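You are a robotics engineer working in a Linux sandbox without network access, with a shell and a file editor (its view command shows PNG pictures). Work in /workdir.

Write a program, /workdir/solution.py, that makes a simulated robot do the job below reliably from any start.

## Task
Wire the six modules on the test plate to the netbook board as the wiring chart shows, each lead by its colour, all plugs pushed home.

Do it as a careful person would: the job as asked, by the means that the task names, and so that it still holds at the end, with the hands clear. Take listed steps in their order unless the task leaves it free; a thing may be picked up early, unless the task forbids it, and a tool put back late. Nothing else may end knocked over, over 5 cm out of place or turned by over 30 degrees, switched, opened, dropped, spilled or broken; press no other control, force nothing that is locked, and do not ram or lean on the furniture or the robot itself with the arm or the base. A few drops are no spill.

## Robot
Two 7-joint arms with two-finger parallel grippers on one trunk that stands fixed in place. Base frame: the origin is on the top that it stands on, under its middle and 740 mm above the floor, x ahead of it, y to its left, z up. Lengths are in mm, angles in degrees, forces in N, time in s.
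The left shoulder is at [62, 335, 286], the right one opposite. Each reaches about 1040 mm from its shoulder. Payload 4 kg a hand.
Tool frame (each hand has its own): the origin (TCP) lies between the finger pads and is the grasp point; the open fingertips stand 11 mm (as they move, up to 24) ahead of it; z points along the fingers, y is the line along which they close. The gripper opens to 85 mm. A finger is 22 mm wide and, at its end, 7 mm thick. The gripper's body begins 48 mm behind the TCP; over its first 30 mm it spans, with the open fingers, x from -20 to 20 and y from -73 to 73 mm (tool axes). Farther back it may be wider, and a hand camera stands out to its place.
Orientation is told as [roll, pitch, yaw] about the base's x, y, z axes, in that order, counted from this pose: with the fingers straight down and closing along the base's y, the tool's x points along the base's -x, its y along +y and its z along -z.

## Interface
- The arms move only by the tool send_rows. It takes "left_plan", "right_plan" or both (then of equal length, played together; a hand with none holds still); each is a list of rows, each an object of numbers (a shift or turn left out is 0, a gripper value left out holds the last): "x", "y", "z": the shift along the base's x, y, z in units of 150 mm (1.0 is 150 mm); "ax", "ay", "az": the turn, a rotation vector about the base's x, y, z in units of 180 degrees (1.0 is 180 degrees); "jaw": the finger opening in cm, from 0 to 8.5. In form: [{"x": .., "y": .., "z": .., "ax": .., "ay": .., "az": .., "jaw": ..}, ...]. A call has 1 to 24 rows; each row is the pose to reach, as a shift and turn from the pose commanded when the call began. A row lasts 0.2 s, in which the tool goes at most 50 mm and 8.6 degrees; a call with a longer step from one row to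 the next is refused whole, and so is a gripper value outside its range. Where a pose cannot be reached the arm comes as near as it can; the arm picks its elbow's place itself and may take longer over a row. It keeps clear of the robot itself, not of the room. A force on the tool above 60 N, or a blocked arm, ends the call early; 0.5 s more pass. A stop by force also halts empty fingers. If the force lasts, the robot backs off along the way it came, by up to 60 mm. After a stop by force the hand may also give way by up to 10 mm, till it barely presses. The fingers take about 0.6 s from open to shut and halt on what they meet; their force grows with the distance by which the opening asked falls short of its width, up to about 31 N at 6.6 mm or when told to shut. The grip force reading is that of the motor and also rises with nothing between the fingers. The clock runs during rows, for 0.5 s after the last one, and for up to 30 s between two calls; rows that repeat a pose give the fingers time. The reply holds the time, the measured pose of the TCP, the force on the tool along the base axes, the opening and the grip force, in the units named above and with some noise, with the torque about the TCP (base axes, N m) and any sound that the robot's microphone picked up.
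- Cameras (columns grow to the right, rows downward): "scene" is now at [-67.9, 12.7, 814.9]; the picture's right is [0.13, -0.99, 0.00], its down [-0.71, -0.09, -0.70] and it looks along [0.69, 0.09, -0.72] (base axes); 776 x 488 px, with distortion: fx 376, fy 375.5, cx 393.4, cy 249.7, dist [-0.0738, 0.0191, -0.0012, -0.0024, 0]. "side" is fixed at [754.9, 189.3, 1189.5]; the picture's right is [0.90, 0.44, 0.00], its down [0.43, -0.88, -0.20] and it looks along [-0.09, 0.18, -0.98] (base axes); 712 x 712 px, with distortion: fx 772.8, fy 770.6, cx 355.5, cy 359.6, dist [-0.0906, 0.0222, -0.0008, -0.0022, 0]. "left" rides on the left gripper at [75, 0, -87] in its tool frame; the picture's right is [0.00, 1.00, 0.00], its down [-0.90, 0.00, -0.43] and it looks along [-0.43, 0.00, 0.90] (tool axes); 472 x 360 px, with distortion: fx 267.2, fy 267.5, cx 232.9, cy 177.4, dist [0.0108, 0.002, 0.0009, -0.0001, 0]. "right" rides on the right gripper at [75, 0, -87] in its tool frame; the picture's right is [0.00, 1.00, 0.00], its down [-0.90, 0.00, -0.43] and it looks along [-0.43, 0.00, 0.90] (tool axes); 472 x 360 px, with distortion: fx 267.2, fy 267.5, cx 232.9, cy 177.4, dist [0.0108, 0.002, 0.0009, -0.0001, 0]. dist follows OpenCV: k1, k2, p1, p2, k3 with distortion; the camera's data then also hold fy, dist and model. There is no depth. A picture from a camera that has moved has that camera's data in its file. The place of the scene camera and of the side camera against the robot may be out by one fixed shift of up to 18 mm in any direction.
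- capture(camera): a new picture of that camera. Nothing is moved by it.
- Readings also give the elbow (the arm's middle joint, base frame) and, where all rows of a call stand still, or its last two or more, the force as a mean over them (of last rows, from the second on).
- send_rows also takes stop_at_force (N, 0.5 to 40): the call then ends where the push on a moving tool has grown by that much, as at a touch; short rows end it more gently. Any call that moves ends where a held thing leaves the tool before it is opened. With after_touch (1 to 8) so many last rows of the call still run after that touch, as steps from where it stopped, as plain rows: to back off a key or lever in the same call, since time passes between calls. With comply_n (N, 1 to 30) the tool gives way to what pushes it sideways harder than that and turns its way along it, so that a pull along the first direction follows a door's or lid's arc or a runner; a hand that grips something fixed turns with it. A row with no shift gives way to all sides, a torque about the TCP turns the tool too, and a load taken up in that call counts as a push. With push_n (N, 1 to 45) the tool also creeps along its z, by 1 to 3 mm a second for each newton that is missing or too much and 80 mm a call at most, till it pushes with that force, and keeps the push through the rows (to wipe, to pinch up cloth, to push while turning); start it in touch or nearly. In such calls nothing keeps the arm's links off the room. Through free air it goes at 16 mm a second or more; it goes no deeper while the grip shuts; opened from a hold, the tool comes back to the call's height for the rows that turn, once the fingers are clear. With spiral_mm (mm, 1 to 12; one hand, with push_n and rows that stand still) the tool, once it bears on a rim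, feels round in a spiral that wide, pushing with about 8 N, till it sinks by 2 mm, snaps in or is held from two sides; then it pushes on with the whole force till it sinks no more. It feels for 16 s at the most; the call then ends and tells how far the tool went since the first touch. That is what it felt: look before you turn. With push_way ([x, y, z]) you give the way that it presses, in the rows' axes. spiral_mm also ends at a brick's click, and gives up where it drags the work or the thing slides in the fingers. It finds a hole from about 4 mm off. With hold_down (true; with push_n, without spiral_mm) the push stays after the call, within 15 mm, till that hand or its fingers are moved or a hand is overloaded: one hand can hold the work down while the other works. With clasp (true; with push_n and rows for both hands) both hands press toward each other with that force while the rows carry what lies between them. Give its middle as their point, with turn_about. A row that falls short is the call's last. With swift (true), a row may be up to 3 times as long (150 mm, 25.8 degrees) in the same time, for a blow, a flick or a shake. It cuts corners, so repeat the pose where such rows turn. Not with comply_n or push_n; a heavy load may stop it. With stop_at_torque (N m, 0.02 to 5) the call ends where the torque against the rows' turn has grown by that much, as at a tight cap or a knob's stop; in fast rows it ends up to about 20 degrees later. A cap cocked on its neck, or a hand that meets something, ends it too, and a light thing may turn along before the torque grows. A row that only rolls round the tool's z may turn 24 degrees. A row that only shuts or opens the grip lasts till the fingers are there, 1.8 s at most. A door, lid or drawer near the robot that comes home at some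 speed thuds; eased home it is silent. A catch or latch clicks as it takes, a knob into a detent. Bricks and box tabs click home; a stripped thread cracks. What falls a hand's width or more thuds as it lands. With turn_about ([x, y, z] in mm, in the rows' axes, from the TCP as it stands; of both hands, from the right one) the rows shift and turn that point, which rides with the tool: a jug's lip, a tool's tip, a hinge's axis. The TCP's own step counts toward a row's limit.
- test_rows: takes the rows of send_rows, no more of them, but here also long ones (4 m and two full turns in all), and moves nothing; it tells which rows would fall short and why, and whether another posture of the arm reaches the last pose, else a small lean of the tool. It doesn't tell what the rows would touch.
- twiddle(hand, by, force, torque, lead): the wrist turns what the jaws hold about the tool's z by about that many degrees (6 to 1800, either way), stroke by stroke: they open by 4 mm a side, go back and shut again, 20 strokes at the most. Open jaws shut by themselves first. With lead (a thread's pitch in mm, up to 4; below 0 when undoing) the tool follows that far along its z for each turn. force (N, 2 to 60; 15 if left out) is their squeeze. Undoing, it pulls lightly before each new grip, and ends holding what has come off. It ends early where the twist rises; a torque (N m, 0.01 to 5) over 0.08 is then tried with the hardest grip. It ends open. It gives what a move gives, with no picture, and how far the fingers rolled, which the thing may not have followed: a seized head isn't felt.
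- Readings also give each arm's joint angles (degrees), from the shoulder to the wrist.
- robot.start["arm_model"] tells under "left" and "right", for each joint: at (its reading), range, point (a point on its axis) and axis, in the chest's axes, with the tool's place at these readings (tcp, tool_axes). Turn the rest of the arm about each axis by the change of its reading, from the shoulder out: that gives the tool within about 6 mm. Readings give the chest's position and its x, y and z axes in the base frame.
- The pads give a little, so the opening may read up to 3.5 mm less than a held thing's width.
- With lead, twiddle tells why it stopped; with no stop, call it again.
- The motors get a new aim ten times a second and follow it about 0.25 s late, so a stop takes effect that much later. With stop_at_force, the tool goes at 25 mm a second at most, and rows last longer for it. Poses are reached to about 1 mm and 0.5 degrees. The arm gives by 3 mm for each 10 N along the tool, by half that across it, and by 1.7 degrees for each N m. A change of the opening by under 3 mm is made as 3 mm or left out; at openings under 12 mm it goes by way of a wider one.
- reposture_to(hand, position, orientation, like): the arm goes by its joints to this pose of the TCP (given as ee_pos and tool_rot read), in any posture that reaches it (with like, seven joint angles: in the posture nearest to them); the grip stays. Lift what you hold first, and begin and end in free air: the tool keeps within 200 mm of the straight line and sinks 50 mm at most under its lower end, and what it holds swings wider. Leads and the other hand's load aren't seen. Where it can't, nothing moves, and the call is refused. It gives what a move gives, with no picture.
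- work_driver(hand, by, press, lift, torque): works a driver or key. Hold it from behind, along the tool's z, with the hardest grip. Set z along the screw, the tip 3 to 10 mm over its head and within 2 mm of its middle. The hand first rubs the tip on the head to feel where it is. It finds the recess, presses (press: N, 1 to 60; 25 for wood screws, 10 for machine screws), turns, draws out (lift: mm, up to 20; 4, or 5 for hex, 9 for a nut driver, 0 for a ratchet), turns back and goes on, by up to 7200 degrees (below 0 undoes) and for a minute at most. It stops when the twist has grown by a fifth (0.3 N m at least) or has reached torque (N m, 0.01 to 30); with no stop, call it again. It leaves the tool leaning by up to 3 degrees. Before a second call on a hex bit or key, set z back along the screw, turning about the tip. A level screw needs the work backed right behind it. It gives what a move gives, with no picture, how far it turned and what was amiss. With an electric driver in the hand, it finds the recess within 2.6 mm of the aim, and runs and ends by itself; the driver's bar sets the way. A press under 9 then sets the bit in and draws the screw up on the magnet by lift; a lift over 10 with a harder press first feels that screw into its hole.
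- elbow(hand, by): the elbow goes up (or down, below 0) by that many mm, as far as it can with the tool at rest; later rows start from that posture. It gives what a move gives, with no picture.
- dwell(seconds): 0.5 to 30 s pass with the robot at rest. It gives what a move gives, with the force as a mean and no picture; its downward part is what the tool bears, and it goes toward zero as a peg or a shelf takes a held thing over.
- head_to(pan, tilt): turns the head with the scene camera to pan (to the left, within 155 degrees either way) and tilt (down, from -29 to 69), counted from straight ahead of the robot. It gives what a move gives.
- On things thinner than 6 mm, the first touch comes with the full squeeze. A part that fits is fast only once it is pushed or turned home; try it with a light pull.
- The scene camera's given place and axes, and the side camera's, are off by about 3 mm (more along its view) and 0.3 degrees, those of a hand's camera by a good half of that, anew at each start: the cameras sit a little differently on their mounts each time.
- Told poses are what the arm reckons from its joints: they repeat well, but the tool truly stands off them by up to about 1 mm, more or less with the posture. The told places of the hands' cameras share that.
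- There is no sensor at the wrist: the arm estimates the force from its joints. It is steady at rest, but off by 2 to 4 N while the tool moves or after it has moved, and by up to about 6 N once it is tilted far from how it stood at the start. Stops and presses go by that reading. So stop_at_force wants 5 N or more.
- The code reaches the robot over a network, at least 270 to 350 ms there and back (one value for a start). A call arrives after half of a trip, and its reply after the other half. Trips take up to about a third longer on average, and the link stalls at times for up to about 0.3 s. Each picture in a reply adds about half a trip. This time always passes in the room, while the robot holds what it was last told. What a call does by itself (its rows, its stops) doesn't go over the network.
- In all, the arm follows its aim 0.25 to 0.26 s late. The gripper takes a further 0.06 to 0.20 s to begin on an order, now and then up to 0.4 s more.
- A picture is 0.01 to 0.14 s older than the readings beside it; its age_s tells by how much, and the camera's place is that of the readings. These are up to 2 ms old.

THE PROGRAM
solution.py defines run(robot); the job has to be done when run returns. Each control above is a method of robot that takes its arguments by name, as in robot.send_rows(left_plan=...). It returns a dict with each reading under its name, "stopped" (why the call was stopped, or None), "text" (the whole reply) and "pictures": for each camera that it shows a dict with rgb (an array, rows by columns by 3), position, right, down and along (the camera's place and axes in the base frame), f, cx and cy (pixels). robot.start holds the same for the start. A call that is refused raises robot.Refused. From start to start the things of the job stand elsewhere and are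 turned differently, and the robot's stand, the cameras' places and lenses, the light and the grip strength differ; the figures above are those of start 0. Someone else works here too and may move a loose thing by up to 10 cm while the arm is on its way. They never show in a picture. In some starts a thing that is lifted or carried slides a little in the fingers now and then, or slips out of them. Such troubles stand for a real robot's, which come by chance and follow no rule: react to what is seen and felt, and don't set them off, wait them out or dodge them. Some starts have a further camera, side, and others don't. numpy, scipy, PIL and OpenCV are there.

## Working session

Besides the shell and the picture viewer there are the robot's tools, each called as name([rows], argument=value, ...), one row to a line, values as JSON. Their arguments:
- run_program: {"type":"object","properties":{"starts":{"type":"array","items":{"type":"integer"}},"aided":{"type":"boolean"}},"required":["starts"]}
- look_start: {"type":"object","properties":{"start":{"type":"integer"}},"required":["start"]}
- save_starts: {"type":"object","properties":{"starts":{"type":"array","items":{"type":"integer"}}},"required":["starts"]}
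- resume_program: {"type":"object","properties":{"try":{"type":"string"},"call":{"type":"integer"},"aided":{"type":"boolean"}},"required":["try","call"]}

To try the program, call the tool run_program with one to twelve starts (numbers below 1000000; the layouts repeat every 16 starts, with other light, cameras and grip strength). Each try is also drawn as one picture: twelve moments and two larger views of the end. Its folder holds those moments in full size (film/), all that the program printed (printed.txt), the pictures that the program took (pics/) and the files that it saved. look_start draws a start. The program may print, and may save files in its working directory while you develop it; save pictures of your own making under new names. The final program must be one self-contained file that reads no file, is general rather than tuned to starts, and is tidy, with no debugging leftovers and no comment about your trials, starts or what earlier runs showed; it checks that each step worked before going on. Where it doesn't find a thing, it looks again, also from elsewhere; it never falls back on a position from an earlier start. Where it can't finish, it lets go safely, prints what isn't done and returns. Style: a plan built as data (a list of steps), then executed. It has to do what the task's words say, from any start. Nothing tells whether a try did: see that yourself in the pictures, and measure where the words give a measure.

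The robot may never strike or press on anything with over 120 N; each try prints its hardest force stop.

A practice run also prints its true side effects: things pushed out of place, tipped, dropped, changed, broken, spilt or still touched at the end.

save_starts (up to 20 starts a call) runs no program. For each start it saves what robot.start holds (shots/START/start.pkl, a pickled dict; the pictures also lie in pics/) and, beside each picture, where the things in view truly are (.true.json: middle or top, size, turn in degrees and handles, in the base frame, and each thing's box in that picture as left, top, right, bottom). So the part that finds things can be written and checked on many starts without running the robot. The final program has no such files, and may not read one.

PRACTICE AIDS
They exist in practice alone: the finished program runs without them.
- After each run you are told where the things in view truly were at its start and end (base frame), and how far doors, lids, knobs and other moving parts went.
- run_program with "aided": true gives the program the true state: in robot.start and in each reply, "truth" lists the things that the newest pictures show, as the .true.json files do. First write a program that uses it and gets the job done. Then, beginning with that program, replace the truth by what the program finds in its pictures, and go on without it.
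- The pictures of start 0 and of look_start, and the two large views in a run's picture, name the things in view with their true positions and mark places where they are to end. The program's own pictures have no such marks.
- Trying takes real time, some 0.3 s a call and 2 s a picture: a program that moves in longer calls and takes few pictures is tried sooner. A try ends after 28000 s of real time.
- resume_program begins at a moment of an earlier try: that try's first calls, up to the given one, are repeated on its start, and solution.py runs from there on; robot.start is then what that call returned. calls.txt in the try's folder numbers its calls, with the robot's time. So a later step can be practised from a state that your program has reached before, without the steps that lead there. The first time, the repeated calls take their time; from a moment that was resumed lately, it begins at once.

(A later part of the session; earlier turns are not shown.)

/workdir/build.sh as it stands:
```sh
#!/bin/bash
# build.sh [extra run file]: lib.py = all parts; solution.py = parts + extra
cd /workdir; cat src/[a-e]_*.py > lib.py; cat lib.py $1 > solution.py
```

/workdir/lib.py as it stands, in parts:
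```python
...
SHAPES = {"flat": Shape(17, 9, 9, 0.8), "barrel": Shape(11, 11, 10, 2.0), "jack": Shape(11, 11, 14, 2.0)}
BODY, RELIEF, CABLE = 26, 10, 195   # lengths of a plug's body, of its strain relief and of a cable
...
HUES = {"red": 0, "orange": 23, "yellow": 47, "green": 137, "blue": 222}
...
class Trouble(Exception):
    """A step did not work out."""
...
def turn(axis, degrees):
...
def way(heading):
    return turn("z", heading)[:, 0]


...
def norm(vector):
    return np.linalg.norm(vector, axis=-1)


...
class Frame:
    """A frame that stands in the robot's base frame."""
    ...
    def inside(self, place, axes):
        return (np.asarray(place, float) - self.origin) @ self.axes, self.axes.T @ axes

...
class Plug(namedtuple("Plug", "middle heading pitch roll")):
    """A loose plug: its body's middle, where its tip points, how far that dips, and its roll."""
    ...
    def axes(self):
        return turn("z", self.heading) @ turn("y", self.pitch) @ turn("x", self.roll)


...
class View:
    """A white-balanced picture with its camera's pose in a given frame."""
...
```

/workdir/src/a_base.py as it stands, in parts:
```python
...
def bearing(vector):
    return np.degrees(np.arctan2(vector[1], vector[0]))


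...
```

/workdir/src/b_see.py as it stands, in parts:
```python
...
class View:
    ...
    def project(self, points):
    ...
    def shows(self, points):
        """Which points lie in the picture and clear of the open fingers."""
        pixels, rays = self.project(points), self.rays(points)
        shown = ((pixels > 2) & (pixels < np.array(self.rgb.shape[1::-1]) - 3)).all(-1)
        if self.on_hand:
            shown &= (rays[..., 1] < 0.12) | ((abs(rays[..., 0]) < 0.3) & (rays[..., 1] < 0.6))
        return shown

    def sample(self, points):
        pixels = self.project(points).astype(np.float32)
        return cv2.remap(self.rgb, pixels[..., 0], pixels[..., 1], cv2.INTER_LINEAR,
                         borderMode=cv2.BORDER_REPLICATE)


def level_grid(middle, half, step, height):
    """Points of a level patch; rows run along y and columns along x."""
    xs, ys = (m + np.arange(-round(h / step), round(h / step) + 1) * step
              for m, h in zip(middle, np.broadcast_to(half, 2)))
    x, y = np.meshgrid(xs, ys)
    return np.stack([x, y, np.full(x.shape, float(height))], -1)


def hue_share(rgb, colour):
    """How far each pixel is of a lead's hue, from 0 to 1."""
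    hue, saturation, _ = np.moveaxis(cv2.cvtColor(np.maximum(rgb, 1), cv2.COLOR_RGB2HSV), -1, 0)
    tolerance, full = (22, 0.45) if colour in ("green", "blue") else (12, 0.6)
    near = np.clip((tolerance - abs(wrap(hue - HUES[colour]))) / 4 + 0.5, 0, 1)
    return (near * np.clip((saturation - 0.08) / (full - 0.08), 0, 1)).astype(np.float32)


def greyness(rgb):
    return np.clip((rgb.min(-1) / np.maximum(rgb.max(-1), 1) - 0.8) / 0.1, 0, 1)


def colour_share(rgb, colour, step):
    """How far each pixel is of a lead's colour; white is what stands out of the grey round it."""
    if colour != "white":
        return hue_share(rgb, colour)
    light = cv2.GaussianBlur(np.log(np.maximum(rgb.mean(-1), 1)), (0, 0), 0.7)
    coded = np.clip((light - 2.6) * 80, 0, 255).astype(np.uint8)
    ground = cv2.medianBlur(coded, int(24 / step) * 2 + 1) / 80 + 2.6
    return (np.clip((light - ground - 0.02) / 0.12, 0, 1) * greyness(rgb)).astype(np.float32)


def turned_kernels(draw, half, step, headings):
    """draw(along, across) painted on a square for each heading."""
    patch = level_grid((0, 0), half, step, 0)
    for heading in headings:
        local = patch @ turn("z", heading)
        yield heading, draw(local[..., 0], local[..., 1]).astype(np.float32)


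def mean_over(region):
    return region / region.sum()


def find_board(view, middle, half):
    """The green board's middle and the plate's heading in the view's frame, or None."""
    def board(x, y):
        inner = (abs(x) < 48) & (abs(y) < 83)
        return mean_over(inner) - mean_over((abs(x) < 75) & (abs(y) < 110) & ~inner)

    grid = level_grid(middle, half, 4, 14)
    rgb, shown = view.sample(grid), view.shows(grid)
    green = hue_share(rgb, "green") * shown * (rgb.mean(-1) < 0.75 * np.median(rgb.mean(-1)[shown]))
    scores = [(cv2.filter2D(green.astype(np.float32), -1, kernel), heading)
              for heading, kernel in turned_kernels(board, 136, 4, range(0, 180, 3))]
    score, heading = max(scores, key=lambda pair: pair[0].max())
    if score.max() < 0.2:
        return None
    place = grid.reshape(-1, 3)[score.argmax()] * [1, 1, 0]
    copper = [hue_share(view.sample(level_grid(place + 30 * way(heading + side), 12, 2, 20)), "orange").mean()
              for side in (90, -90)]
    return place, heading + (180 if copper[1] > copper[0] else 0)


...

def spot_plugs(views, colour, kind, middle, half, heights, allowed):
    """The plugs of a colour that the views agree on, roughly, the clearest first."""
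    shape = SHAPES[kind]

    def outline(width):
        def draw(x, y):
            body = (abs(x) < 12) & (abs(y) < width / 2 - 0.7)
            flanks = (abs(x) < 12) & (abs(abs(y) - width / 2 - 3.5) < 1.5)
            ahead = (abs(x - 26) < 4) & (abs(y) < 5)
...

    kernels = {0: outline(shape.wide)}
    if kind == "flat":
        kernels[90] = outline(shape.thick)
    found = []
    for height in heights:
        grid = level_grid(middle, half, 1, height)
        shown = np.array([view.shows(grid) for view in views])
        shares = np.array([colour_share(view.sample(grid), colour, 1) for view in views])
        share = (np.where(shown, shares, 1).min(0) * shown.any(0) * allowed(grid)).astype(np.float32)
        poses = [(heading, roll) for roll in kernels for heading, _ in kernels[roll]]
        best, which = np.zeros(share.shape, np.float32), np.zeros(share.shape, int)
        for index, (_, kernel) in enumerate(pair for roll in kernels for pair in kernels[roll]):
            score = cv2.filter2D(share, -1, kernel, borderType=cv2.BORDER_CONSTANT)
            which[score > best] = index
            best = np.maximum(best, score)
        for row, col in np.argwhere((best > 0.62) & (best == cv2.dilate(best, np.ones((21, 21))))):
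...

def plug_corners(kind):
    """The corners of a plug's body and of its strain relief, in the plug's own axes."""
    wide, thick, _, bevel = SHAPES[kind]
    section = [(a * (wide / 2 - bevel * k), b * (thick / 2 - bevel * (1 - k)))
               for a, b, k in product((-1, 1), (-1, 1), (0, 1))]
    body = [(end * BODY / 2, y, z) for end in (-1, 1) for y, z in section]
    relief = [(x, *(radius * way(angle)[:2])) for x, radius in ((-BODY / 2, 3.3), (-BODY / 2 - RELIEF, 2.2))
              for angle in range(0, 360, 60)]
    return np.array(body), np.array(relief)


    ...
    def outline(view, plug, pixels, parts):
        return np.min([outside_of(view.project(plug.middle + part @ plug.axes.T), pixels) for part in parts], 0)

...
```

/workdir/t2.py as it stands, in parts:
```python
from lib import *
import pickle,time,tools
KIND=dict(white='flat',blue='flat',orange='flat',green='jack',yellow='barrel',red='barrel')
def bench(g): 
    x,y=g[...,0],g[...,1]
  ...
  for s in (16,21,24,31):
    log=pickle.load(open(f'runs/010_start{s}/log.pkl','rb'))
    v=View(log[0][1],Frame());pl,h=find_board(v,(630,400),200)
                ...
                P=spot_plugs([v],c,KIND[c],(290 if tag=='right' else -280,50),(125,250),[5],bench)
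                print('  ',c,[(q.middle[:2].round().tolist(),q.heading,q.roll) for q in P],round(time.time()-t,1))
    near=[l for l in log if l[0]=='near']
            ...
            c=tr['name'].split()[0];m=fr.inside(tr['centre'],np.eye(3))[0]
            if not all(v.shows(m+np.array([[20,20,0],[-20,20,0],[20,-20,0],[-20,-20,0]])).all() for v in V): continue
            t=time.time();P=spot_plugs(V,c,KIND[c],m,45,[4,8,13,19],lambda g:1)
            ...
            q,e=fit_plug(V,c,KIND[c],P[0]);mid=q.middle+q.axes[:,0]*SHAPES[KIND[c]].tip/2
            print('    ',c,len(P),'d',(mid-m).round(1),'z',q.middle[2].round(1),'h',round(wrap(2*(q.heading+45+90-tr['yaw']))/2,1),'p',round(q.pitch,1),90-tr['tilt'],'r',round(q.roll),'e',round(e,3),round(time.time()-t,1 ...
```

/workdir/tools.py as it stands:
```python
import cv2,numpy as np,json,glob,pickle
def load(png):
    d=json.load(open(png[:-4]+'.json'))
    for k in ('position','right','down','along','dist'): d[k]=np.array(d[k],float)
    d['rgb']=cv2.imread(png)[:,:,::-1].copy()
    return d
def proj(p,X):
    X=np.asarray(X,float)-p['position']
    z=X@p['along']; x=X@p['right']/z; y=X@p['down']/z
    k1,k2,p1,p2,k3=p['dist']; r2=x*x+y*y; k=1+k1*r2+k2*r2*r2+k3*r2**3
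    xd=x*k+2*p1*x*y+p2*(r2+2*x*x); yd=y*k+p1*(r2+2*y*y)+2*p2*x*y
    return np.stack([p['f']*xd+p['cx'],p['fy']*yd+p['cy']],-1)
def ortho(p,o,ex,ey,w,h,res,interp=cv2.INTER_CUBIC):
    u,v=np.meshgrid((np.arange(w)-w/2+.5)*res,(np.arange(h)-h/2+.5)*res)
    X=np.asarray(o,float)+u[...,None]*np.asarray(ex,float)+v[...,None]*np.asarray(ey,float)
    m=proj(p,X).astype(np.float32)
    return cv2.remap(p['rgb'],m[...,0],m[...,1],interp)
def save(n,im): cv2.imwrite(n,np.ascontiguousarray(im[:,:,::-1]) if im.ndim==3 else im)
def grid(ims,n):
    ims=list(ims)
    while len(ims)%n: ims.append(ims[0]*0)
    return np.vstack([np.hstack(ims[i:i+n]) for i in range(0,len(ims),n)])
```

```bash
cd /workdir; python3 - <<'E'
s=open('src/b_see.py').read()
a=s.index('def colour_share');b=s.index('def turned_kernels')
s=s[:a]+'''def colour_share(rgb, colour):
    """How much of each pixel of a patch at 1 mm a pixel is a lead; white is what outshines the grey round it."""
    light = cv2.GaussianBlur(rgb.mean(-1), (0, 0), 0.7)
    ground = np.maximum(cv2.medianBlur(np.clip(light, 0, 255).astype(np.uint8), 49), 20)
    if colour == "white":
        strength, least = np.maximum(light / ground - 1.02, 0) * greyness(rgb), 0.14
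    else:
        strength, least = np.ptp(rgb, axis=-1) / ground * np.minimum(3 * hue_share(rgb, colour), 1), 0.35
    strongest = cv2.dilate(cv2.blur(strength, (3, 3)), np.ones((17, 17)))
    return np.minimum(strength / np.maximum(0.85 * strongest, least), 1).astype(np.float32)


'''+s[b:]
s=s.replace("colour_share(view.sample(grid), colour, 1)","colour_share(view.sample(grid), colour)")
a=s.index('def plug_corners')
s=s[:a]+'''def plug_parts(kind, roll):
    """The corners of a plug's body, upper face, strain relief and tip, in the plug's own axes."""
    wide, thick, tip, bevel = SHAPES[kind]
    section = [(a * (wide / 2 - bevel * k), b * (thick / 2 - bevel * (1 - k)))
               for a, b, k in product((-1, 1), (-1, 1), (0, 1))]
    body = np.array([(end * BODY / 2, y, z) for end in (-1, 1) for y, z in section])
    face = body[np.argsort(body @ turn("x", 90 * round(roll / 90))[2])[-4:]]
    rim = np.array([way(angle)[:2] for angle in range(0, 360, 45)])
    relief = [(x, *(radius * point)) for x, radius in ((-BODY / 2, 3.2), (-BODY / 2 - RELIEF, 2.2)) for point in rim]
    metal = rim * (2.6 if kind == "barrel" else 1.7)
    if kind == "flat":
        metal = list(product((-6, 6), (-2.2, 2.2)))
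    return body, face, np.array(relief), np.array([(BODY / 2 + x, *point) for x in (0, tip) for point in metal])


def outside_of(corners, pixels):
    """How far pixels lie outside the convex outline of some corners; negative inside."""
    hull = corners[cv2.convexHull(corners.astype(np.float32), returnPoints=False)[:, 0]]
    normals = (np.roll(hull, -1, 0) - hull) @ np.array([[0, -1], [1, 0]])
    normals /= np.maximum(norm(normals), 1e-6)[:, None]
    return (pixels @ normals.T - (hull * normals).sum(1)).max(1)


def fit_plug(views, colour, kind, guess, firmness=(0, 0.02, 0.02)):
    """Fits a shaded model of a plug to the views; firmness holds its height, pitch and roll to the guess.

    Returns the plug and the share of the pictures' contrast that the model leaves unexplained."""
    parts = plug_parts(kind, guess.roll)

    def distances(view, x, pixels):
        plug = Plug(x[:3], *x[3:])
        corners = view.project(plug.middle + np.vstack(parts) @ plug.axes.T)
        return [outside_of(part, pixels) for part in np.split(corners, np.cumsum([len(p) for p in parts[:-1]]))]

    def evidence(view, x, band):
        reach = int(30 * view.focal[0] / norm(view.place - x[:3]))
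        cols, rows = (np.arange(max(int(m) - reach, 0), min(int(m) + reach, size))
                      for m, size in zip(view.project(x[:3]), view.rgb.shape[1::-1]))
        if min(len(cols), len(rows)) < reach:
            raise Trouble("the plug is at the edge of the picture")
        rgb = view.rgb[np.ix_(rows, cols)]
        pixels = np.stack(np.meshgrid(cols, rows), -1).reshape(-1, 2)
        light = rgb.mean(-1, keepdims=True)
        strange = light[..., 0] < 0.35 * np.median(light)
        if colour != "white":
            strange &= hue_share(rgb, colour) < 0.5
        for other in set(HUES) - {colour}:
            strange |= cv2.dilate(hue_share(rgb, other), np.ones((3, 3))) > 0.4
        usable = (distances(view, x, pixels)[0] < band) & ~strange.ravel()
        if usable.sum() < 100:
            raise Trouble("the plug is hidden")
        values = (rgb - 0.7 * light * (colour != "white")).reshape(-1, 3)[usable]
        return pixels[usable], values / values.std(0).max()

    def misfit(x):
        errors = []
        for view, (pixels, values) in zip(views, shown):
            offs = distances(view, x, pixels)
            body, face, relief, tip = (0.5 - 0.5 * np.tanh(off / soft) for off in offs)
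            layers = [np.exp(-np.maximum(offs[0], 0) / 4), relief, tip, np.ones(len(pixels))]
            layers = np.array([body, face] + [layer * (1 - body) for layer in layers]).T
            shades = np.linalg.solve(layers.T @ layers + 1e-3 * np.eye(6), layers.T @ values)
            errors.append((layers @ shades - values).ravel())
        return np.concatenate(errors + [(x - start)[[2, 4, 5]] * firmness * 10])

    x = start = np.array([*guess.middle, guess.heading, guess.pitch, guess.roll], float)
    for band, soft in ((8, 2.5), (6, 1.5), (5, 1.2)):
        shown = [evidence(view, x, band) for view in views]
        for _ in range(6):
            errors = misfit(x)
            slopes = np.array([misfit(x + 0.2 * unit) - errors for unit in np.eye(6)]).T / 0.2
            weights = 1 / (1 + (errors / 0.6) ** 2)
            weights[-3:] = 1
            normal = slopes.T @ (slopes * weights[:, None]) + 0.02 * np.eye(6)
            x = x - np.clip(1.3 * np.linalg.solve(normal, slopes.T @ (errors * weights)), -3, 3)
    return Plug(x[:3], *x[3:]), (misfit(x)[:-3] ** 2).sum() / sum(v.var(0).sum() * len(v) for _, v in shown)
'''
open('src/b_see.py','w').write(s)
E
./build.sh; cat > dbg.py <<'E'
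from lib import *
import tools
def overlay(v,kind,q,sc=4,r=40):
    c=v.project(q.middle).astype(int);im=cv2.copyMakeBorder(np.clip(v.rgb*1.2,0,255).astype(np.uint8),200,200,200,200,cv2.BORDER_CONSTANT)
    im=cv2.resize(im[c[1]-r+200:c[1]+r+200,c[0]-r+200:c[0]+r+200],None,fx=sc,fy=sc,interpolation=cv2.INTER_CUBIC)
    for part in plug_parts(kind,q.roll):
        px=((v.project(q.middle+part@q.axes.T)-c+r+.5)*sc-.5)
        cv2.polylines(im,[cv2.convexHull(px.round().astype(np.int32))],True,(255,0,255),1)
    return im
E
python3 - <<'E'
s=open('/workdir/t2.py').read()
s=s.replace("import pickle,time,tools","import pickle,time,tools\nfrom dbg import overlay\nims=[]")
s=s.replace("if not all(v.shows(m+np.array([[20,20,0],[-20,20,0],[20,-20,0],[-20,-20,0]])).all() for v in V): continue","if not all(v.shows(m) and 25<v.project(m)[0]<447 and v.project(m)[1]>20 for v in V): continue")
s=s.replace("            print('    ',c,len(P)","            ims+=[overlay(v,KIND[c],q,3,36) for v in V]\n            print('    ',c,len(P)")
s=s.replace("(q.middle[:2].round().tolist(),q.heading,q.roll)","(*q.middle[:2].astype(int).tolist(),q.heading,q.roll)")
s+="  tools.save('v/a.png',tools.grid(ims[:64],8))\n"
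open('/workdir/t2.py','w').write(s)
E
python3 t2.py
```

```text
16 [622. 396.   0.] 45
[624.   393.3    0.64] [ 0.  -0.  44.8] [-0.01  0.02 -0.   -0.02  0.18  0.01] 0.6
   blue [(228, -27, 270, 90), (235, -89, 280, 90), (213, 74, 270, 90), (214, 130, 90, 90), (229, 13, 90, 90)] 1.8
   white [(282, 110, 80, 0), (245, -147, 260, 0), (267, 271, 10, 90), (267, -29, 80, 90), (263, 4, 100, 90), (262, -67, 70, 90), (252, -91, 250, 90), (275, 57, 70, 90)] 3.6
   red [(330, 200, 80, 0), (284, -53, 260, 0), (308, 42, 270, 0), (305, 83, 100, 0), (289, -14, 90, 0), (326, 164, 270, 0)] 4.4
   yellow [(-166, 163, 80, 0), (-212, -88, 260, 0), (-187, 80, 90, 0), (-192, -3, 270, 0), (-206, -42, 250, 0), (-174, 118, 70, 0), (-187, 48, 270, 0)] 0.9
   orange [(-238, 107, 60, 0), (-337, -129, 250, 0), (-280, 41, 70, 90), (-323, -82, 240, 90), (-308, -54, 60, 90), (-261, 66, 50, 90)] 2.7
   green [(-291, -28, 260, 0)] 3.6
     white 1 d [-2.6  0.2  3. ] z 7.3 h 5.1 p -9.1 0 r -10 e 0.096 2.2
     blue 1 d [-1.6 -0.2  5.5] z 8.6 h 1.2 p -25.4 0 r -1 e 0.052 2.2
     white 2 d [-1.7  0.1  0.9] z 5.2 h 0.5 p -8.3 0 r 4 e 0.074 2.2
     white 1 d [-2.1  0.9  2. ] z 7.3 h 1.1 p 3.1 0 r 3 e 0.072 2.2
     blue 1 d [-1.3  0.4  0.2] z 6.0 h 1.0 p 10.4 0 r 4 e 0.065 2.3
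     white 1 d [-1.8  0.7  1.9] z 6.2 h -0.2 p -7.8 0 r -4 e 0.074 2.2
     green 1 d [-0.   1.2  1.7] z 7.8 h 0.3 p 1.3 0 r 3 e 0.132 1.3
     green 1 d [0.2 1.3 0.8] z 6.4 h 1.2 p -3.0 0 r -8 e 0.166 1.3
     yellow 1 d [-0.2  0.3  1.2] z 7.2 h -0.1 p 0.6 0 r 1 e 0.079 1.3
     orange 1 d [-0.7 -0.2  1.1] z 6.2 h -0.6 p 2.2 0 r 2 e 0.039 2.2
21 [626. 392.   0.] 45
[624.55 392.19   1.27] [-0.000e+00  4.000e-02  4.493e+01] [ 0.01 -0.   -0.01 -0.04  0.29  0.22] 0.6
   blue [(248, 185, 80, 0), (230, 96, 90, 90), (216, -32, 260, 90), (232, 31, 270, 90), (242, 135, 70, 90), (232, 57, 90, 90)] 1.7
   white [(275, 105, 90, 0), (274, -153, 270, 0), (270, 163, 270, 0), (271, 3, 270, 90), (279, -32, 90, 90)] 3.5
   red [(312, -55, 280, 0), (284, 200, 100, 0), (289, 101, 270, 0), (308, 41, 90, 0), (305, -12, 100, 0), (290, 160, 280, 0)] 4.4
   yellow [(-210, 142, 90, 0), (-208, -116, 270, 0), (-215, 56, 100, 0), (-204, -32, 80, 0), (-211, -70, 260, 0), (-208, 24, 90, 0), (-209, 96, 80, 0)] 0.9
   orange [(-269, 142, 90, 0), (-255, -116, 270, 0), (-268, 54, 270, 90), (-255, -28, 280, 90), (-259, -68, 260, 90), (-265, 93, 80, 90), (-259, 13, 90, 90), (-240, -198, 0, 90)] 2.7
   green [(-279, -20, 280, 0), (-314, 222, 100, 0), (-308, 146, 270, 0), (-288, 88, 90, 0), (-308, 191, 90, 0), (-287, 22, 270, 0), (-285, 55, 280, 0)] 3.6
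     white 2 d [-0.  -2.5 -1.6] z 3.3 h 0.3 p -2.1 0 r -3 e 0.157 2.2
     blue 1 d [-0.7 -0.5  2.3] z 6.6 h -0.1 p -8.9 0 r -3 e 0.063 2.2
     white 2 d [-0.9 -0.6  1.7] z 6.2 h 0.0 p -7.1 0 r 0 e 0.104 2.2
     white 1 d [-0.8  0.   0.9] z 6.6 h 3.8 p 8.3 0 r 6 e 0.105 2.2
     blue 1 d [-1.4  0.2  4.4] z 8.0 h -0.8 p -18.1 0 r 3 e 0.064 2.3
     white 1 d [-1.2 -0.2  0.9] z 5.3 h -0.5 p -7.7 0 r -2 e 0.074 2.2
     green 1 d [ 1.5  0.5 -0. ] z 6.1 h 0.9 p 0.8 0 r 4 e 0.153 1.3
     yellow 1 d [1.  0.7 1. ] z 7.0 h 0.9 p -0.6 0 r 0 e 0.074 1.3
     green 1 d [1.4 0.7 0.6] z 6.4 h 0.7 p -1.4 0 r 1 e 0.23 1.3
     yellow 1 d [1.3 0.5 1.1] z 6.9 h 1.5 p -2.3 0 r 6 e 0.172 1.3
     orange 1 d [1.6 0.4 1. ] z 6.0 h 0.5 p 0.1 0 r 0 e 0.03 2.3
24 [626. 392.   0.] 45
[626.   393.65  -1.55] [ 2.000e-02 -0.000e+00  4.508e+01] [ 0.    0.06 -0.06  0.08 -0.11 -0.06] 0.6
   blue [(213, 137, 90, 0), (246, -115, 290, 0), (212, 43, 270, 90), (231, -22, 90, 90), (233, -70, 270, 90), (215, 86, 80, 90)] 1.8
   white [(262, -59, 290, 0)] 3.5
   red [(305, -37, 280, 0), (275, 216, 100, 0), (300, 58, 90, 0), (280, 122, 270, 0), (298, 5, 100, 0), (282, 174, 280, 0), (286, 96, 280, 0)] 4.4
   yellow [(-208, -128, 270, 0), (-192, 127, 90, 0), (-202, 56, 90, 0), (-193, 88, 270, 0), (-200, -50, 270, 0), (-208, -82, 90, 0), (-198, 7, 280, 0)] 0.9
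   orange [(-258, 111, 80, 0), (-310, -138, 260, 0), (-280, 27, 90, 90), (-288, -56, 70, 90), (-301, -91, 250, 90), (-281, -8, 270, 90), (-265, 71, 260, 90)] 3.1
   green [(-305, 120, 80, 0), (-361, -130, 260, 0), (-329, -17, 270, 0), (-353, -88, 80, 0), (-330, 27, 90, 0), (-338, -54, 260, 0)] 4.1
     white 1 d [ 0.5 -1.4 -0.1] z 4.2 h 0.1 p -8.6 0 r -2 e 0.107 2.3
     white 1 d [ 0.8 -1.2 -1.7] z 4.2 h -1.7 p 11.6 0 r -2 e 0.115 2.2
     blue 1 d [ 0.7 -2.7  0.3] z 6.7 h -0.5 p 5.0 0 r -6 e 0.091 2.3
     white 1 d [ 0.4 -1.1  0.3] z 4.6 h -0.2 p -9.2 0 r -1 e 0.108 2.2
     white 2 d [ 0.4 -1.3 -1.2] z 3.6 h -0.3 p -3.5 0 r 6 e 0.112 2.3
     blue 2 d [ 0.7 -1.3 -1.9] z 3.6 h 0.4 p 7.4 0 r 6 e 0.08 2.2
     green 1 d [-0.4  2.3 -2.2] z 4.3 h 1.2 p 3.8 0 r 6 e 0.164 1.3
     orange 2 d [-0.   1.2 -2.1] z 3.2 h 1.1 p 2.8 0 r 8 e 0.085 2.2
     yellow 1 d [-0.5  2.  -0.9] z 5.1 h 0.7 p 0.5 0 r 1 e 0.08 1.3
     orange 1 d [-0.3  1.6 -1.3] z 3.8 h 0.4 p 1.2 0 r 0 e 0.029 2.2
31 [626. 392.   0.] 45
[625.11 392.46   1.56] [-1.000e-02  3.000e-02  4.482e+01] [ 0.01 -0.01  0.06  0.14  0.11  0.07] 0.6
   blue [(171, 143, 90, 90), (193, -30, 270, 90), (174, 62, 270, 90), (193, -4, 90, 90), (174, 107, 90, 90)] 1.7
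   white [(273, 136, 80, 0), (243, -120, 260, 0), (259, 5, 90, 90), (252, 45, 260, 90)] 3.5
   red [(312, 172, 90, 0), (239, -61, 240, 0), (303, 32, 270, 0), (293, 6, 50, 0), (262, -26, 220, 0), (316, 133, 280, 0), (303, 65, 90, 0)] 4.4
   yellow [(-192, 173, 80, 0), (-225, -83, 260, 0), (-208, 93, 90, 0), (-209, 2, 270, 0), (-222, -42, 90, 0), (-195, 135, 270, 0), (-206, 49, 80, 0)] 0.9
   orange [(-271, 116, 80, 0), (-308, -139, 260, 0), (-288, 33, 90, 90), (-305, -100, 90, 90), (-277, 70, 70, 90), (-289, -9, 270, 90), (-291, -49, 270, 90)] 2.7
   green [(-292, 180, 90, 0), (-286, -77, 270, 0), (-280, 26, 90, 0), (-295, 82, 270, 0), (-296, 108, 260, 0), (-279, -7, 270, 0)] 3.6
     white 1 d [-0.5 -1.2  1.2] z 6.2 h -0.1 p 0.0 0 r -9 e 0.078 2.2
     blue 1 d [-1.3 -1.5  2.6] z 6.9 h -0.1 p -8.6 0 r -1 e 0.065 2.3
     white 2 d [-1.  -0.4  2.6] z 7.0 h -0.3 p -7.6 0 r 3 e 0.075 2.2
     white 1 d [-0.9 -0.3  0.9] z 6.5 h 2.7 p 7.7 0 r 5 e 0.084 2.2
     blue 1 d [-0.9 -0.   1. ] z 6.9 h 0.9 p 12.5 0 r 3 e 0.066 2.2
     white 1 d [-1.4 -0.6  2.4] z 6.9 h -0.3 p -6.4 0 r -3 e 0.091 2.2
     green 1 d [0.6 2.4 1.7] z 8.0 h 0.0 p 2.7 0 r 2 e 0.114 1.3
     yellow 1 d [0.8 1.1 2.3] z 8.4 h 0.1 p 0.9 0 r 1 e 0.074 1.3
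     green 1 d [0.5 2.6 2.2] z 8.1 h -0.2 p -0.6 0 r 2 e 0.143 1.3
     orange 1 d [0.6 1.1 1.5] z 6.6 h -0.0 p 1.5 0 r 0 e 0.028 2.2
```

View /workdir/v/a.png

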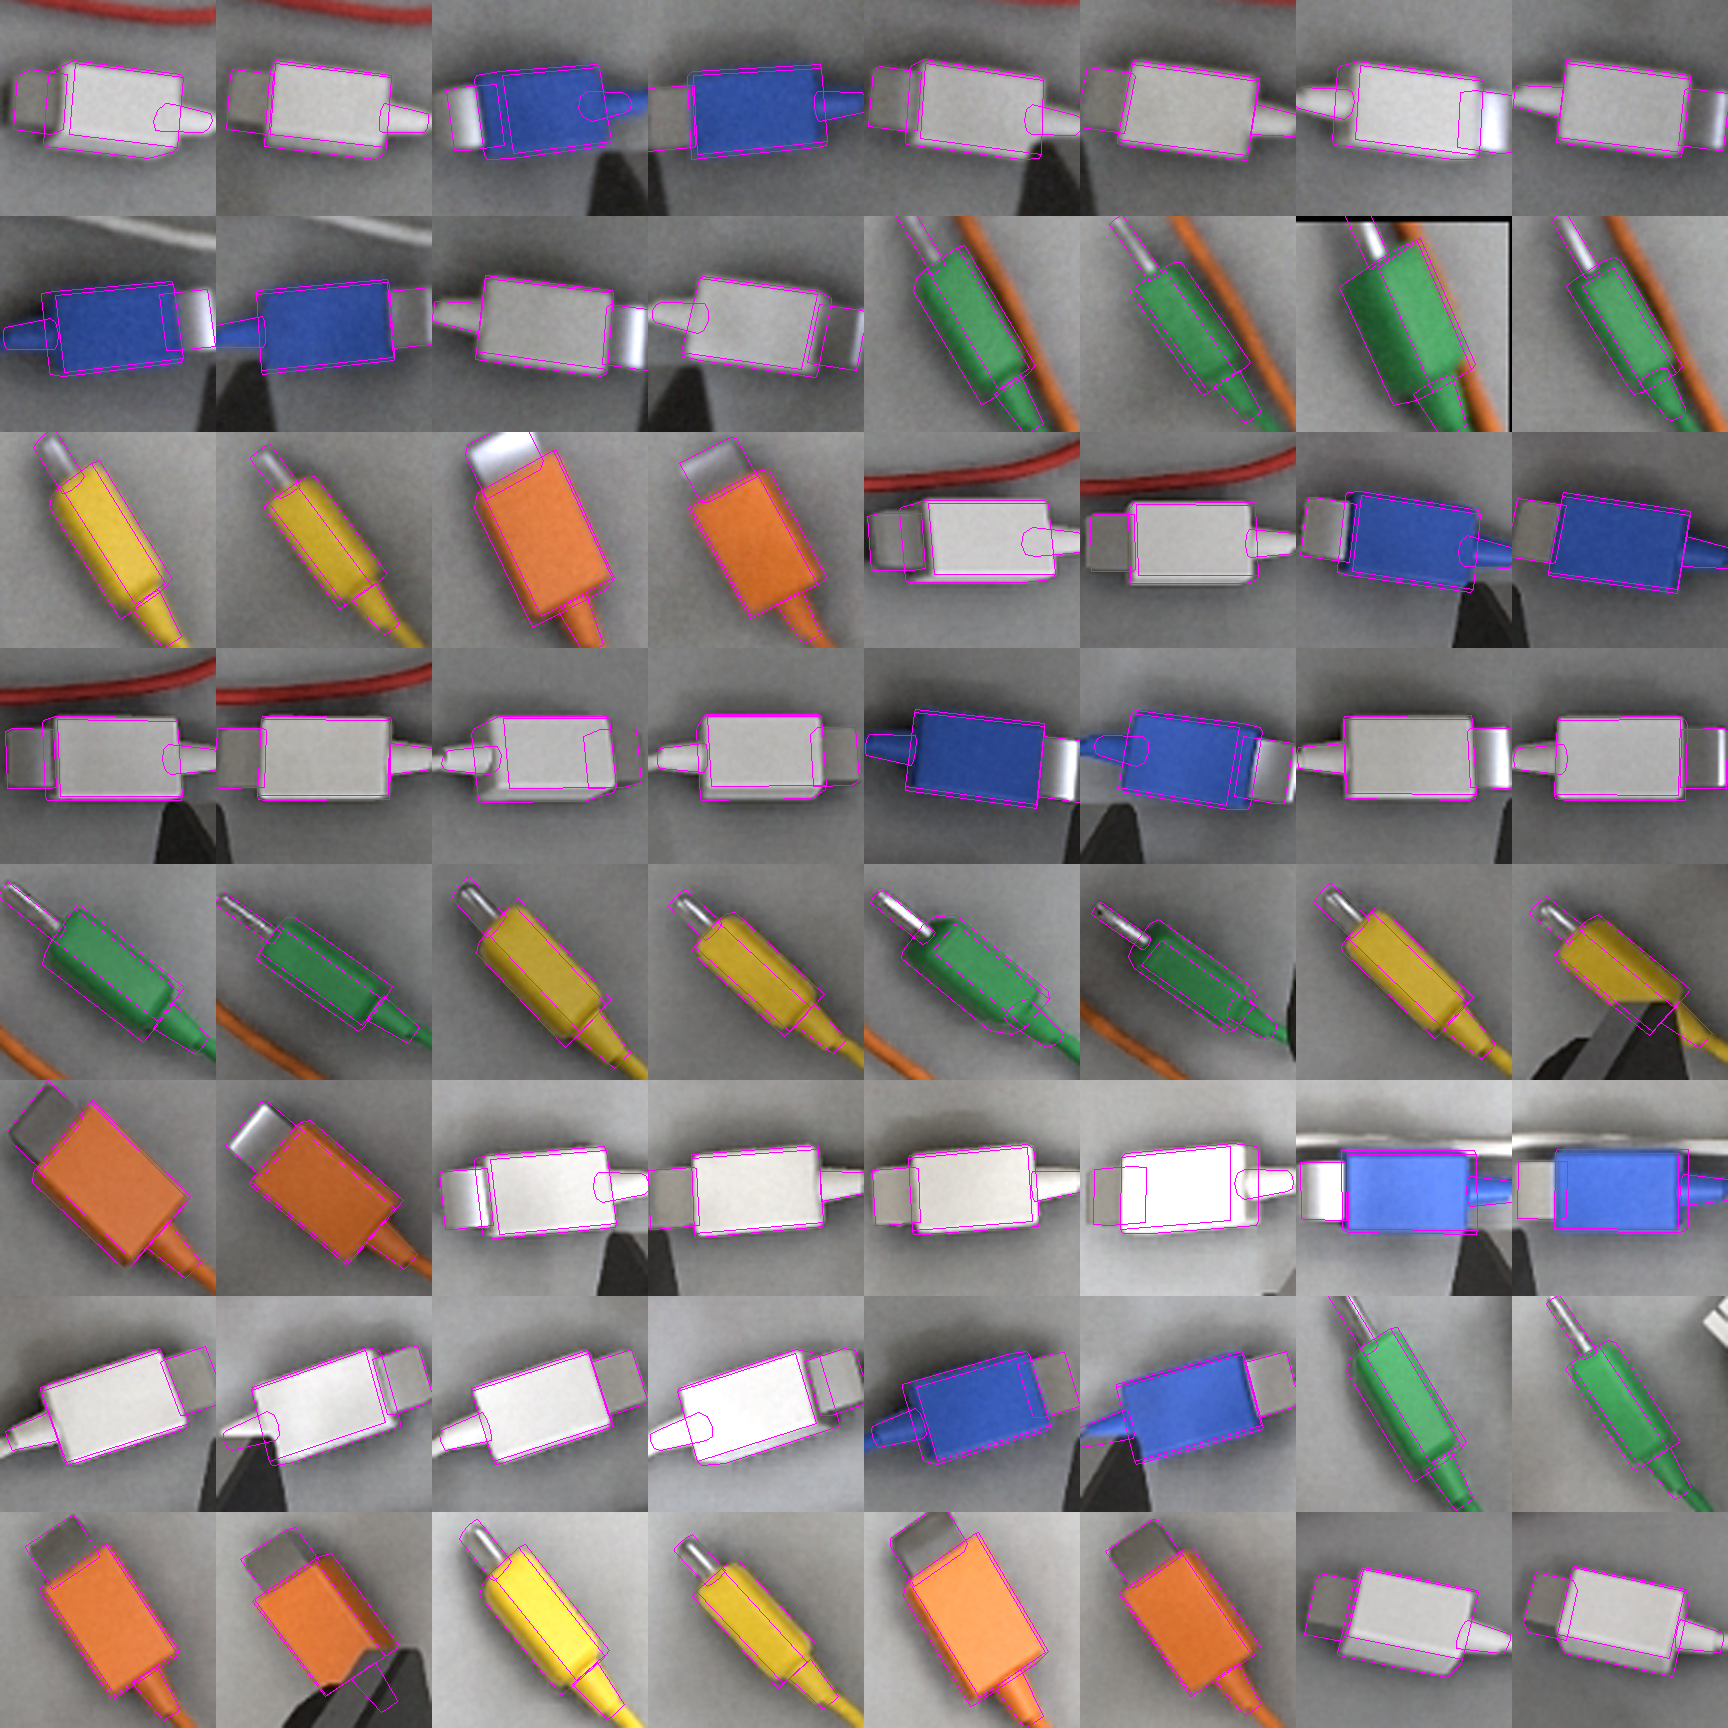

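```bash
cd /workdir; python3 - <<'E'
s=open('src/b_see.py').read()
a=s.index('def spot_plugs');b=s.index('def plug_parts')
s=s[:a]+'''def disc(diameter):
    return cv2.getStructuringElement(cv2.MORPH_ELLIPSE, (diameter, diameter))


def spot_plugs(views, colour, kind, middle, half, heights, allowed):
    """The plugs of a colour that the views agree on, roughly, the clearest first."""
    def mean_share(place, heading, along, across):
        points = place + np.array([(x, y, 0) for x in along for y in across]) @ turn("z", heading).T
        cells = (points - grid[0, 0]).astype(np.float32)[None]
        return cv2.remap(share, cells[..., 0], cells[..., 1], cv2.INTER_LINEAR).mean()

    found = []
    for height in heights:
        grid = level_grid(middle, half, 1, height)
        shown = np.array([view.shows(grid) for view in views])
        shares = np.array([colour_share(view.sample(grid), colour) for view in views])
        share = (np.where(shown, shares, 1).min(0) * shown.any(0) * allowed(grid)).astype(np.float32)
        thick = cv2.morphologyEx((share > 0.5).astype(np.uint8), cv2.MORPH_CLOSE, disc(3 if colour == "white" else 5))
        count, labels, stats, _ = cv2.connectedComponentsWithStats(cv2.morphologyEx(thick, cv2.MORPH_OPEN, disc(9)))
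        for label in range(1, count):
            if not 110 < stats[label, cv2.CC_STAT_AREA] < 900:
                continue
            points = grid[labels == label]
            place = points.mean(0)
            spread, axes = np.linalg.eigh(np.cov(points[:, :2].T))
            width, length = np.sqrt(12 * spread)
            cable = {heading: max(mean_share(place, heading, range(-28, -15), [y]) for y in range(-4, 5))
                     - mean_share(place, heading, range(24, 31), range(-2, 3))
                     for heading in (bearing(axes[:, 1]), bearing(-axes[:, 1]))}
            heading = max(cable, key=cable.get)
            on_edge = kind == "flat" and width < 13.5
            wanted = SHAPES[kind].thick if on_edge else SHAPES[kind].wide
            score = cable[heading] - abs(length - BODY - 2) / 20 - abs(width - wanted - 1) / 10
            if score > 0.1:
                found.append((score, Plug(place, heading, 0, 90 * on_edge)))
    plugs = []
    for _, plug in sorted(found, key=lambda pair: -pair[0]):
        if all(norm((plug.middle - other.middle)[:2]) > 20 for other in plugs):
            plugs.append(plug)
    return plugs


'''+s[b:]
a=s.index('def turned_kernels');b=s.index('def find_board')
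s=s[:a]+s[b:]
s=s.replace('''    def board(x, y):
        inner = (abs(x) < 48) & (abs(y) < 83)
        return mean_over(inner) - mean_over((abs(x) < 75) & (abs(y) < 110) & ~inner)
''','''    def outline(heading):
        x, y, _ = np.moveaxis(abs(level_grid((0, 0), 136, 4, 0) @ turn("z", heading)), -1, 0)
        inner = (x < 48) & (y < 83)
        border = (x < 75) & (y < 110) & ~inner
        return (inner / inner.sum() - border / border.sum()).astype(np.float32)
''').replace('''    scores = [(cv2.filter2D(green.astype(np.float32), -1, kernel), heading)
              for heading, kernel in turned_kernels(board, 136, 4, range(0, 180, 3))]
''','''    scores = ((cv2.filter2D(green.astype(np.float32), -1, outline(heading)), heading) for heading in range(0, 180, 3))
''').replace('(2.6 if kind == "barrel" else 1.7)','(2.3 if kind == "barrel" else 1.6)')
open('src/b_see.py','w').write(s)
s=open('t2.py').read()
s=s.replace("q.heading,q.roll) for","int(q.heading),int(q.roll)) for").replace("(*q.middle[:2].astype(int).tolist(),int(q","(*q.middle[:2].astype(int).tolist(),int(q")
open('t2.py','w').write(s)
E
./build.sh; python3 t2.py | grep -v "^     [a-z]* 1 d"
```

```text
16 [622. 396.   0.] 45
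[624.   393.3    0.64] [ 0.  -0.  44.8] [-0.01  0.02 -0.   -0.02  0.18  0.01] 0.7
   blue [(234, -88, -89, 90)] 0.1
   white [(246, -146, -96, 0), (281, 109, 81, 0)] 0.2
   red [(329, 199, 78, 0), (284, -51, -100, 0)] 0.3
   yellow [(-211, -87, -99, 0), (-165, 162, 78, 0)] 0.1
   orange [(-238, 106, 58, 0), (-335, -127, -107, 0)] 0.2
   green [(-290, -26, -103, 0)] 0.3
21 [626. 392.   0.] 45
[624.55 392.19   1.27] [-0.000e+00  4.000e-02  4.493e+01] [ 0.01 -0.   -0.01 -0.04  0.29  0.22] 0.6
   blue [(247, 183, 80, 0)] 0.1
   white [(274, -154, -90, 0), (274, 104, 89, 0)] 0.1
   red [(284, 199, 95, 0), (311, -54, -82, 0)] 0.2
   yellow [(-209, 140, 90, 0), (-207, -114, -87, 0)] 0.1
   orange [(-268, 139, 92, 0), (-254, -114, -85, 0)] 0.1
   green [(-279, -19, -81, 0)] 0.2
24 [626. 392.   0.] 45
[626.   393.65  -1.55] [ 2.000e-02 -0.000e+00  4.508e+01] [ 0.    0.06 -0.06  0.08 -0.11 -0.06] 1.0
   blue [(212, 135, 89, 0), (245, -114, -75, 0)] 0.1
   white [(261, -58, -70, 0)] 0.2
   red [(304, -35, -82, 0), (275, 215, 96, 0)] 0.3
   yellow [(-192, 125, 85, 0), (-208, -125, -91, 0)] 0.1
   orange [(-257, 110, 76, 0), (-309, -136, -101, 0)] 0.1
   green [(-360, -128, -103, 0), (-305, 118, 76, 0)] 0.2
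31 [626. 392.   0.] 45
[625.11 392.46   1.56] [-1.000e-02  3.000e-02  4.482e+01] [ 0.01 -0.01  0.06  0.14  0.11  0.07] 0.6
   blue [(169, 144, 81, 90)] 0.1
   white [(243, -122, -96, 0), (273, 134, 75, 0)] 0.1
   red [(311, 169, 93, 0), (237, -61, -122, 0)] 0.2
   yellow [(-224, -80, -96, 0), (-192, 171, 80, 0)] 0.1
   orange [(-271, 114, 82, 0), (-307, -137, -95, 0)] 0.1
   green [(-292, 178, 88, 0), (-286, -75, -93, 0)] 0.2
```

```bash
cd /workdir; cat > /tmp/a.py <<'E'
import sys; sys.path.insert(0,'.')
from lib import *
import pickle,tools
fr=Frame((624.5,394.1,0),turn('z',45));ims=[]
for s in (16,21,24,31):
    log=pickle.load(open(f'runs/010_start{s}/log.pkl','rb'))
    v=View([l for l in log if l[0]=='right'][0][1],fr)
    g=level_grid((250,20),(100,210),1,5);rgb=v.sample(g)
    ims+=[np.clip(rgb*(.6+.4*v.shows(g)[...,None]),0,255).astype(np.uint8)[::-1]]+[np.repeat((colour_share(rgb,c)*255).astype(np.uint8)[::-1,:,None],3,2) for c in('blue','white')]
tools.save('v/a.png',cv2.resize(tools.grid(ims,6),None,fx=1.4,fy=1.4))
E
python3 /tmp/a.py
```

```text
(no output)
```

View /workdir/v/a.png

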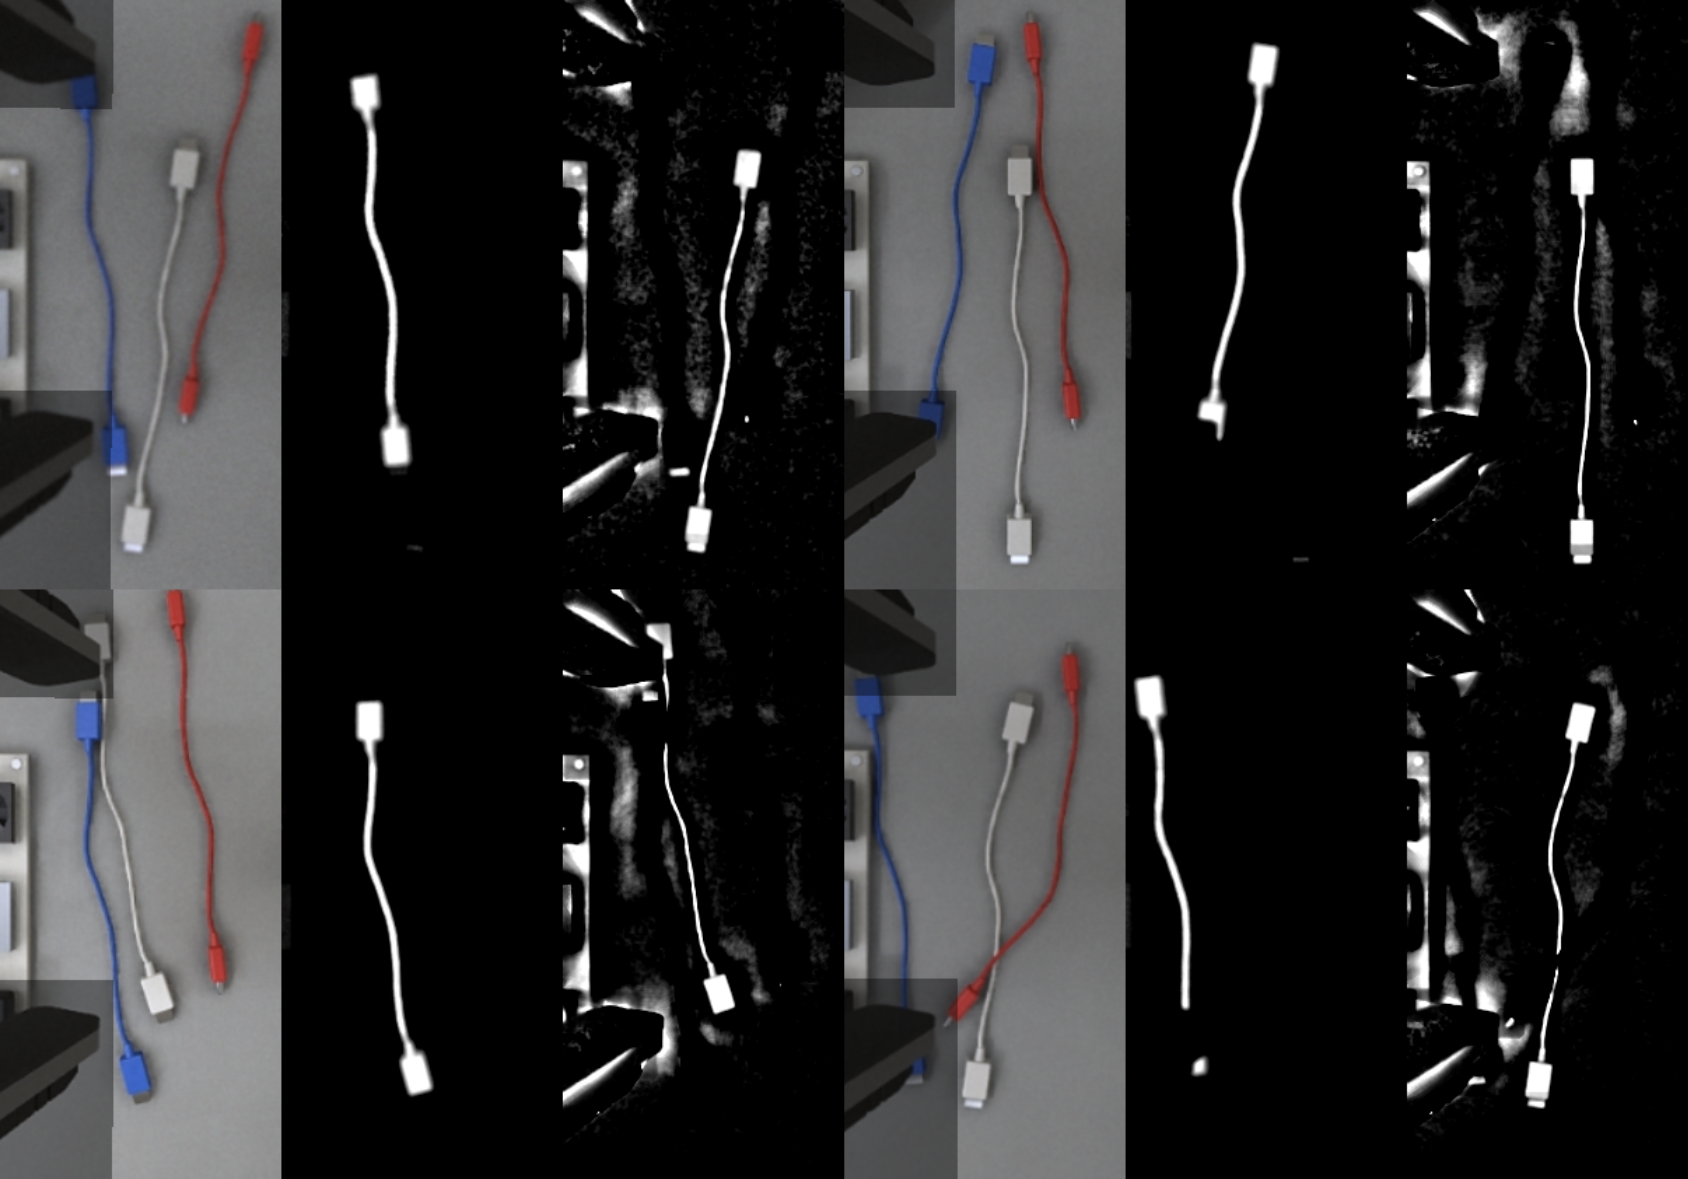

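```bash
cd /workdir
python3 - <<'E'
import pickle,numpy as np
st=pickle.load(open('shots/0/start.pkl','rb'))
print(st.keys());m=st['arm_model']['left']
for k,v in m.items(): print(k,v)
E
cat > /tmp/a.py <<'E'
import sys; sys.path.insert(0,'.')
from lib import *
import tools,glob
fr=Frame((624.5,394.1,0),turn('z',45));ims=[]
for n in (4,7,10,12,14,17,19,21,24,26,28,31,34,36,38,41,43,45,48,50):
    p=tools.load(f'runs/002_start1/pics/{n:03d}_left.png');ims.append(cv2.resize(p['rgb'],None,fx=.75,fy=.75))
tools.save('v/a.png',tools.grid(ims,5))
E
python3 /tmp/a.py
```

```text
dict_keys(['stopped', 'text', 'clock', 'left_ee_pos', 'left_tool_rot', 'left_wrist_force', 'left_moment', 'left_finger_gap', 'left_grasp_force', 'left_joint angles', 'left_elbow', 'right_ee_pos', 'right_tool_rot', 'right_wrist_force', 'right_moment', 'right_finger_gap', 'right_grasp_force', 'right_joint angles', 'right_elbow', 'chest position', 'chest axes', 'head pan, tilt', 'pictures', 'arm_model'])
at [23.0, 12.39, 48.7, 98.42, -9.75, 73.53, -152.08]
range [[-175.0, 175.0], [-126.0, 126.0], [-175.0, 175.0], [2.0, 145.0], [-175.0, 175.0], [-117.0, 117.0], [-175.0, 175.0]]
point [[60.0, 330.0, -128.3], [62.1, 334.9, 0.0], [106.1, 323.2, 205.5], [150.3, 299.8, 410.0], [329.8, 387.3, 349.9], [419.8, 434.5, 319.9], [420.0, 434.2, 152.5]]
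axis [[0.0, 0.0, -1.0], [0.3908, 0.9205, 0.0], [0.1974, -0.0838, 0.9767], [-0.4175, 0.8943, 0.1611], [0.8485, 0.4471, -0.2831], [-0.4665, 0.8845, -0.0013], [0.0009, -0.001, -1.0]]
slides [False, False, False, False, False, False, False]
tcp [420.2, 434.1, 10.4]
tool_axes [[-1.0, 0.0019, -0.0009], [0.0019, 1.0, -0.001], [0.0009, -0.001, -1.0]]
```

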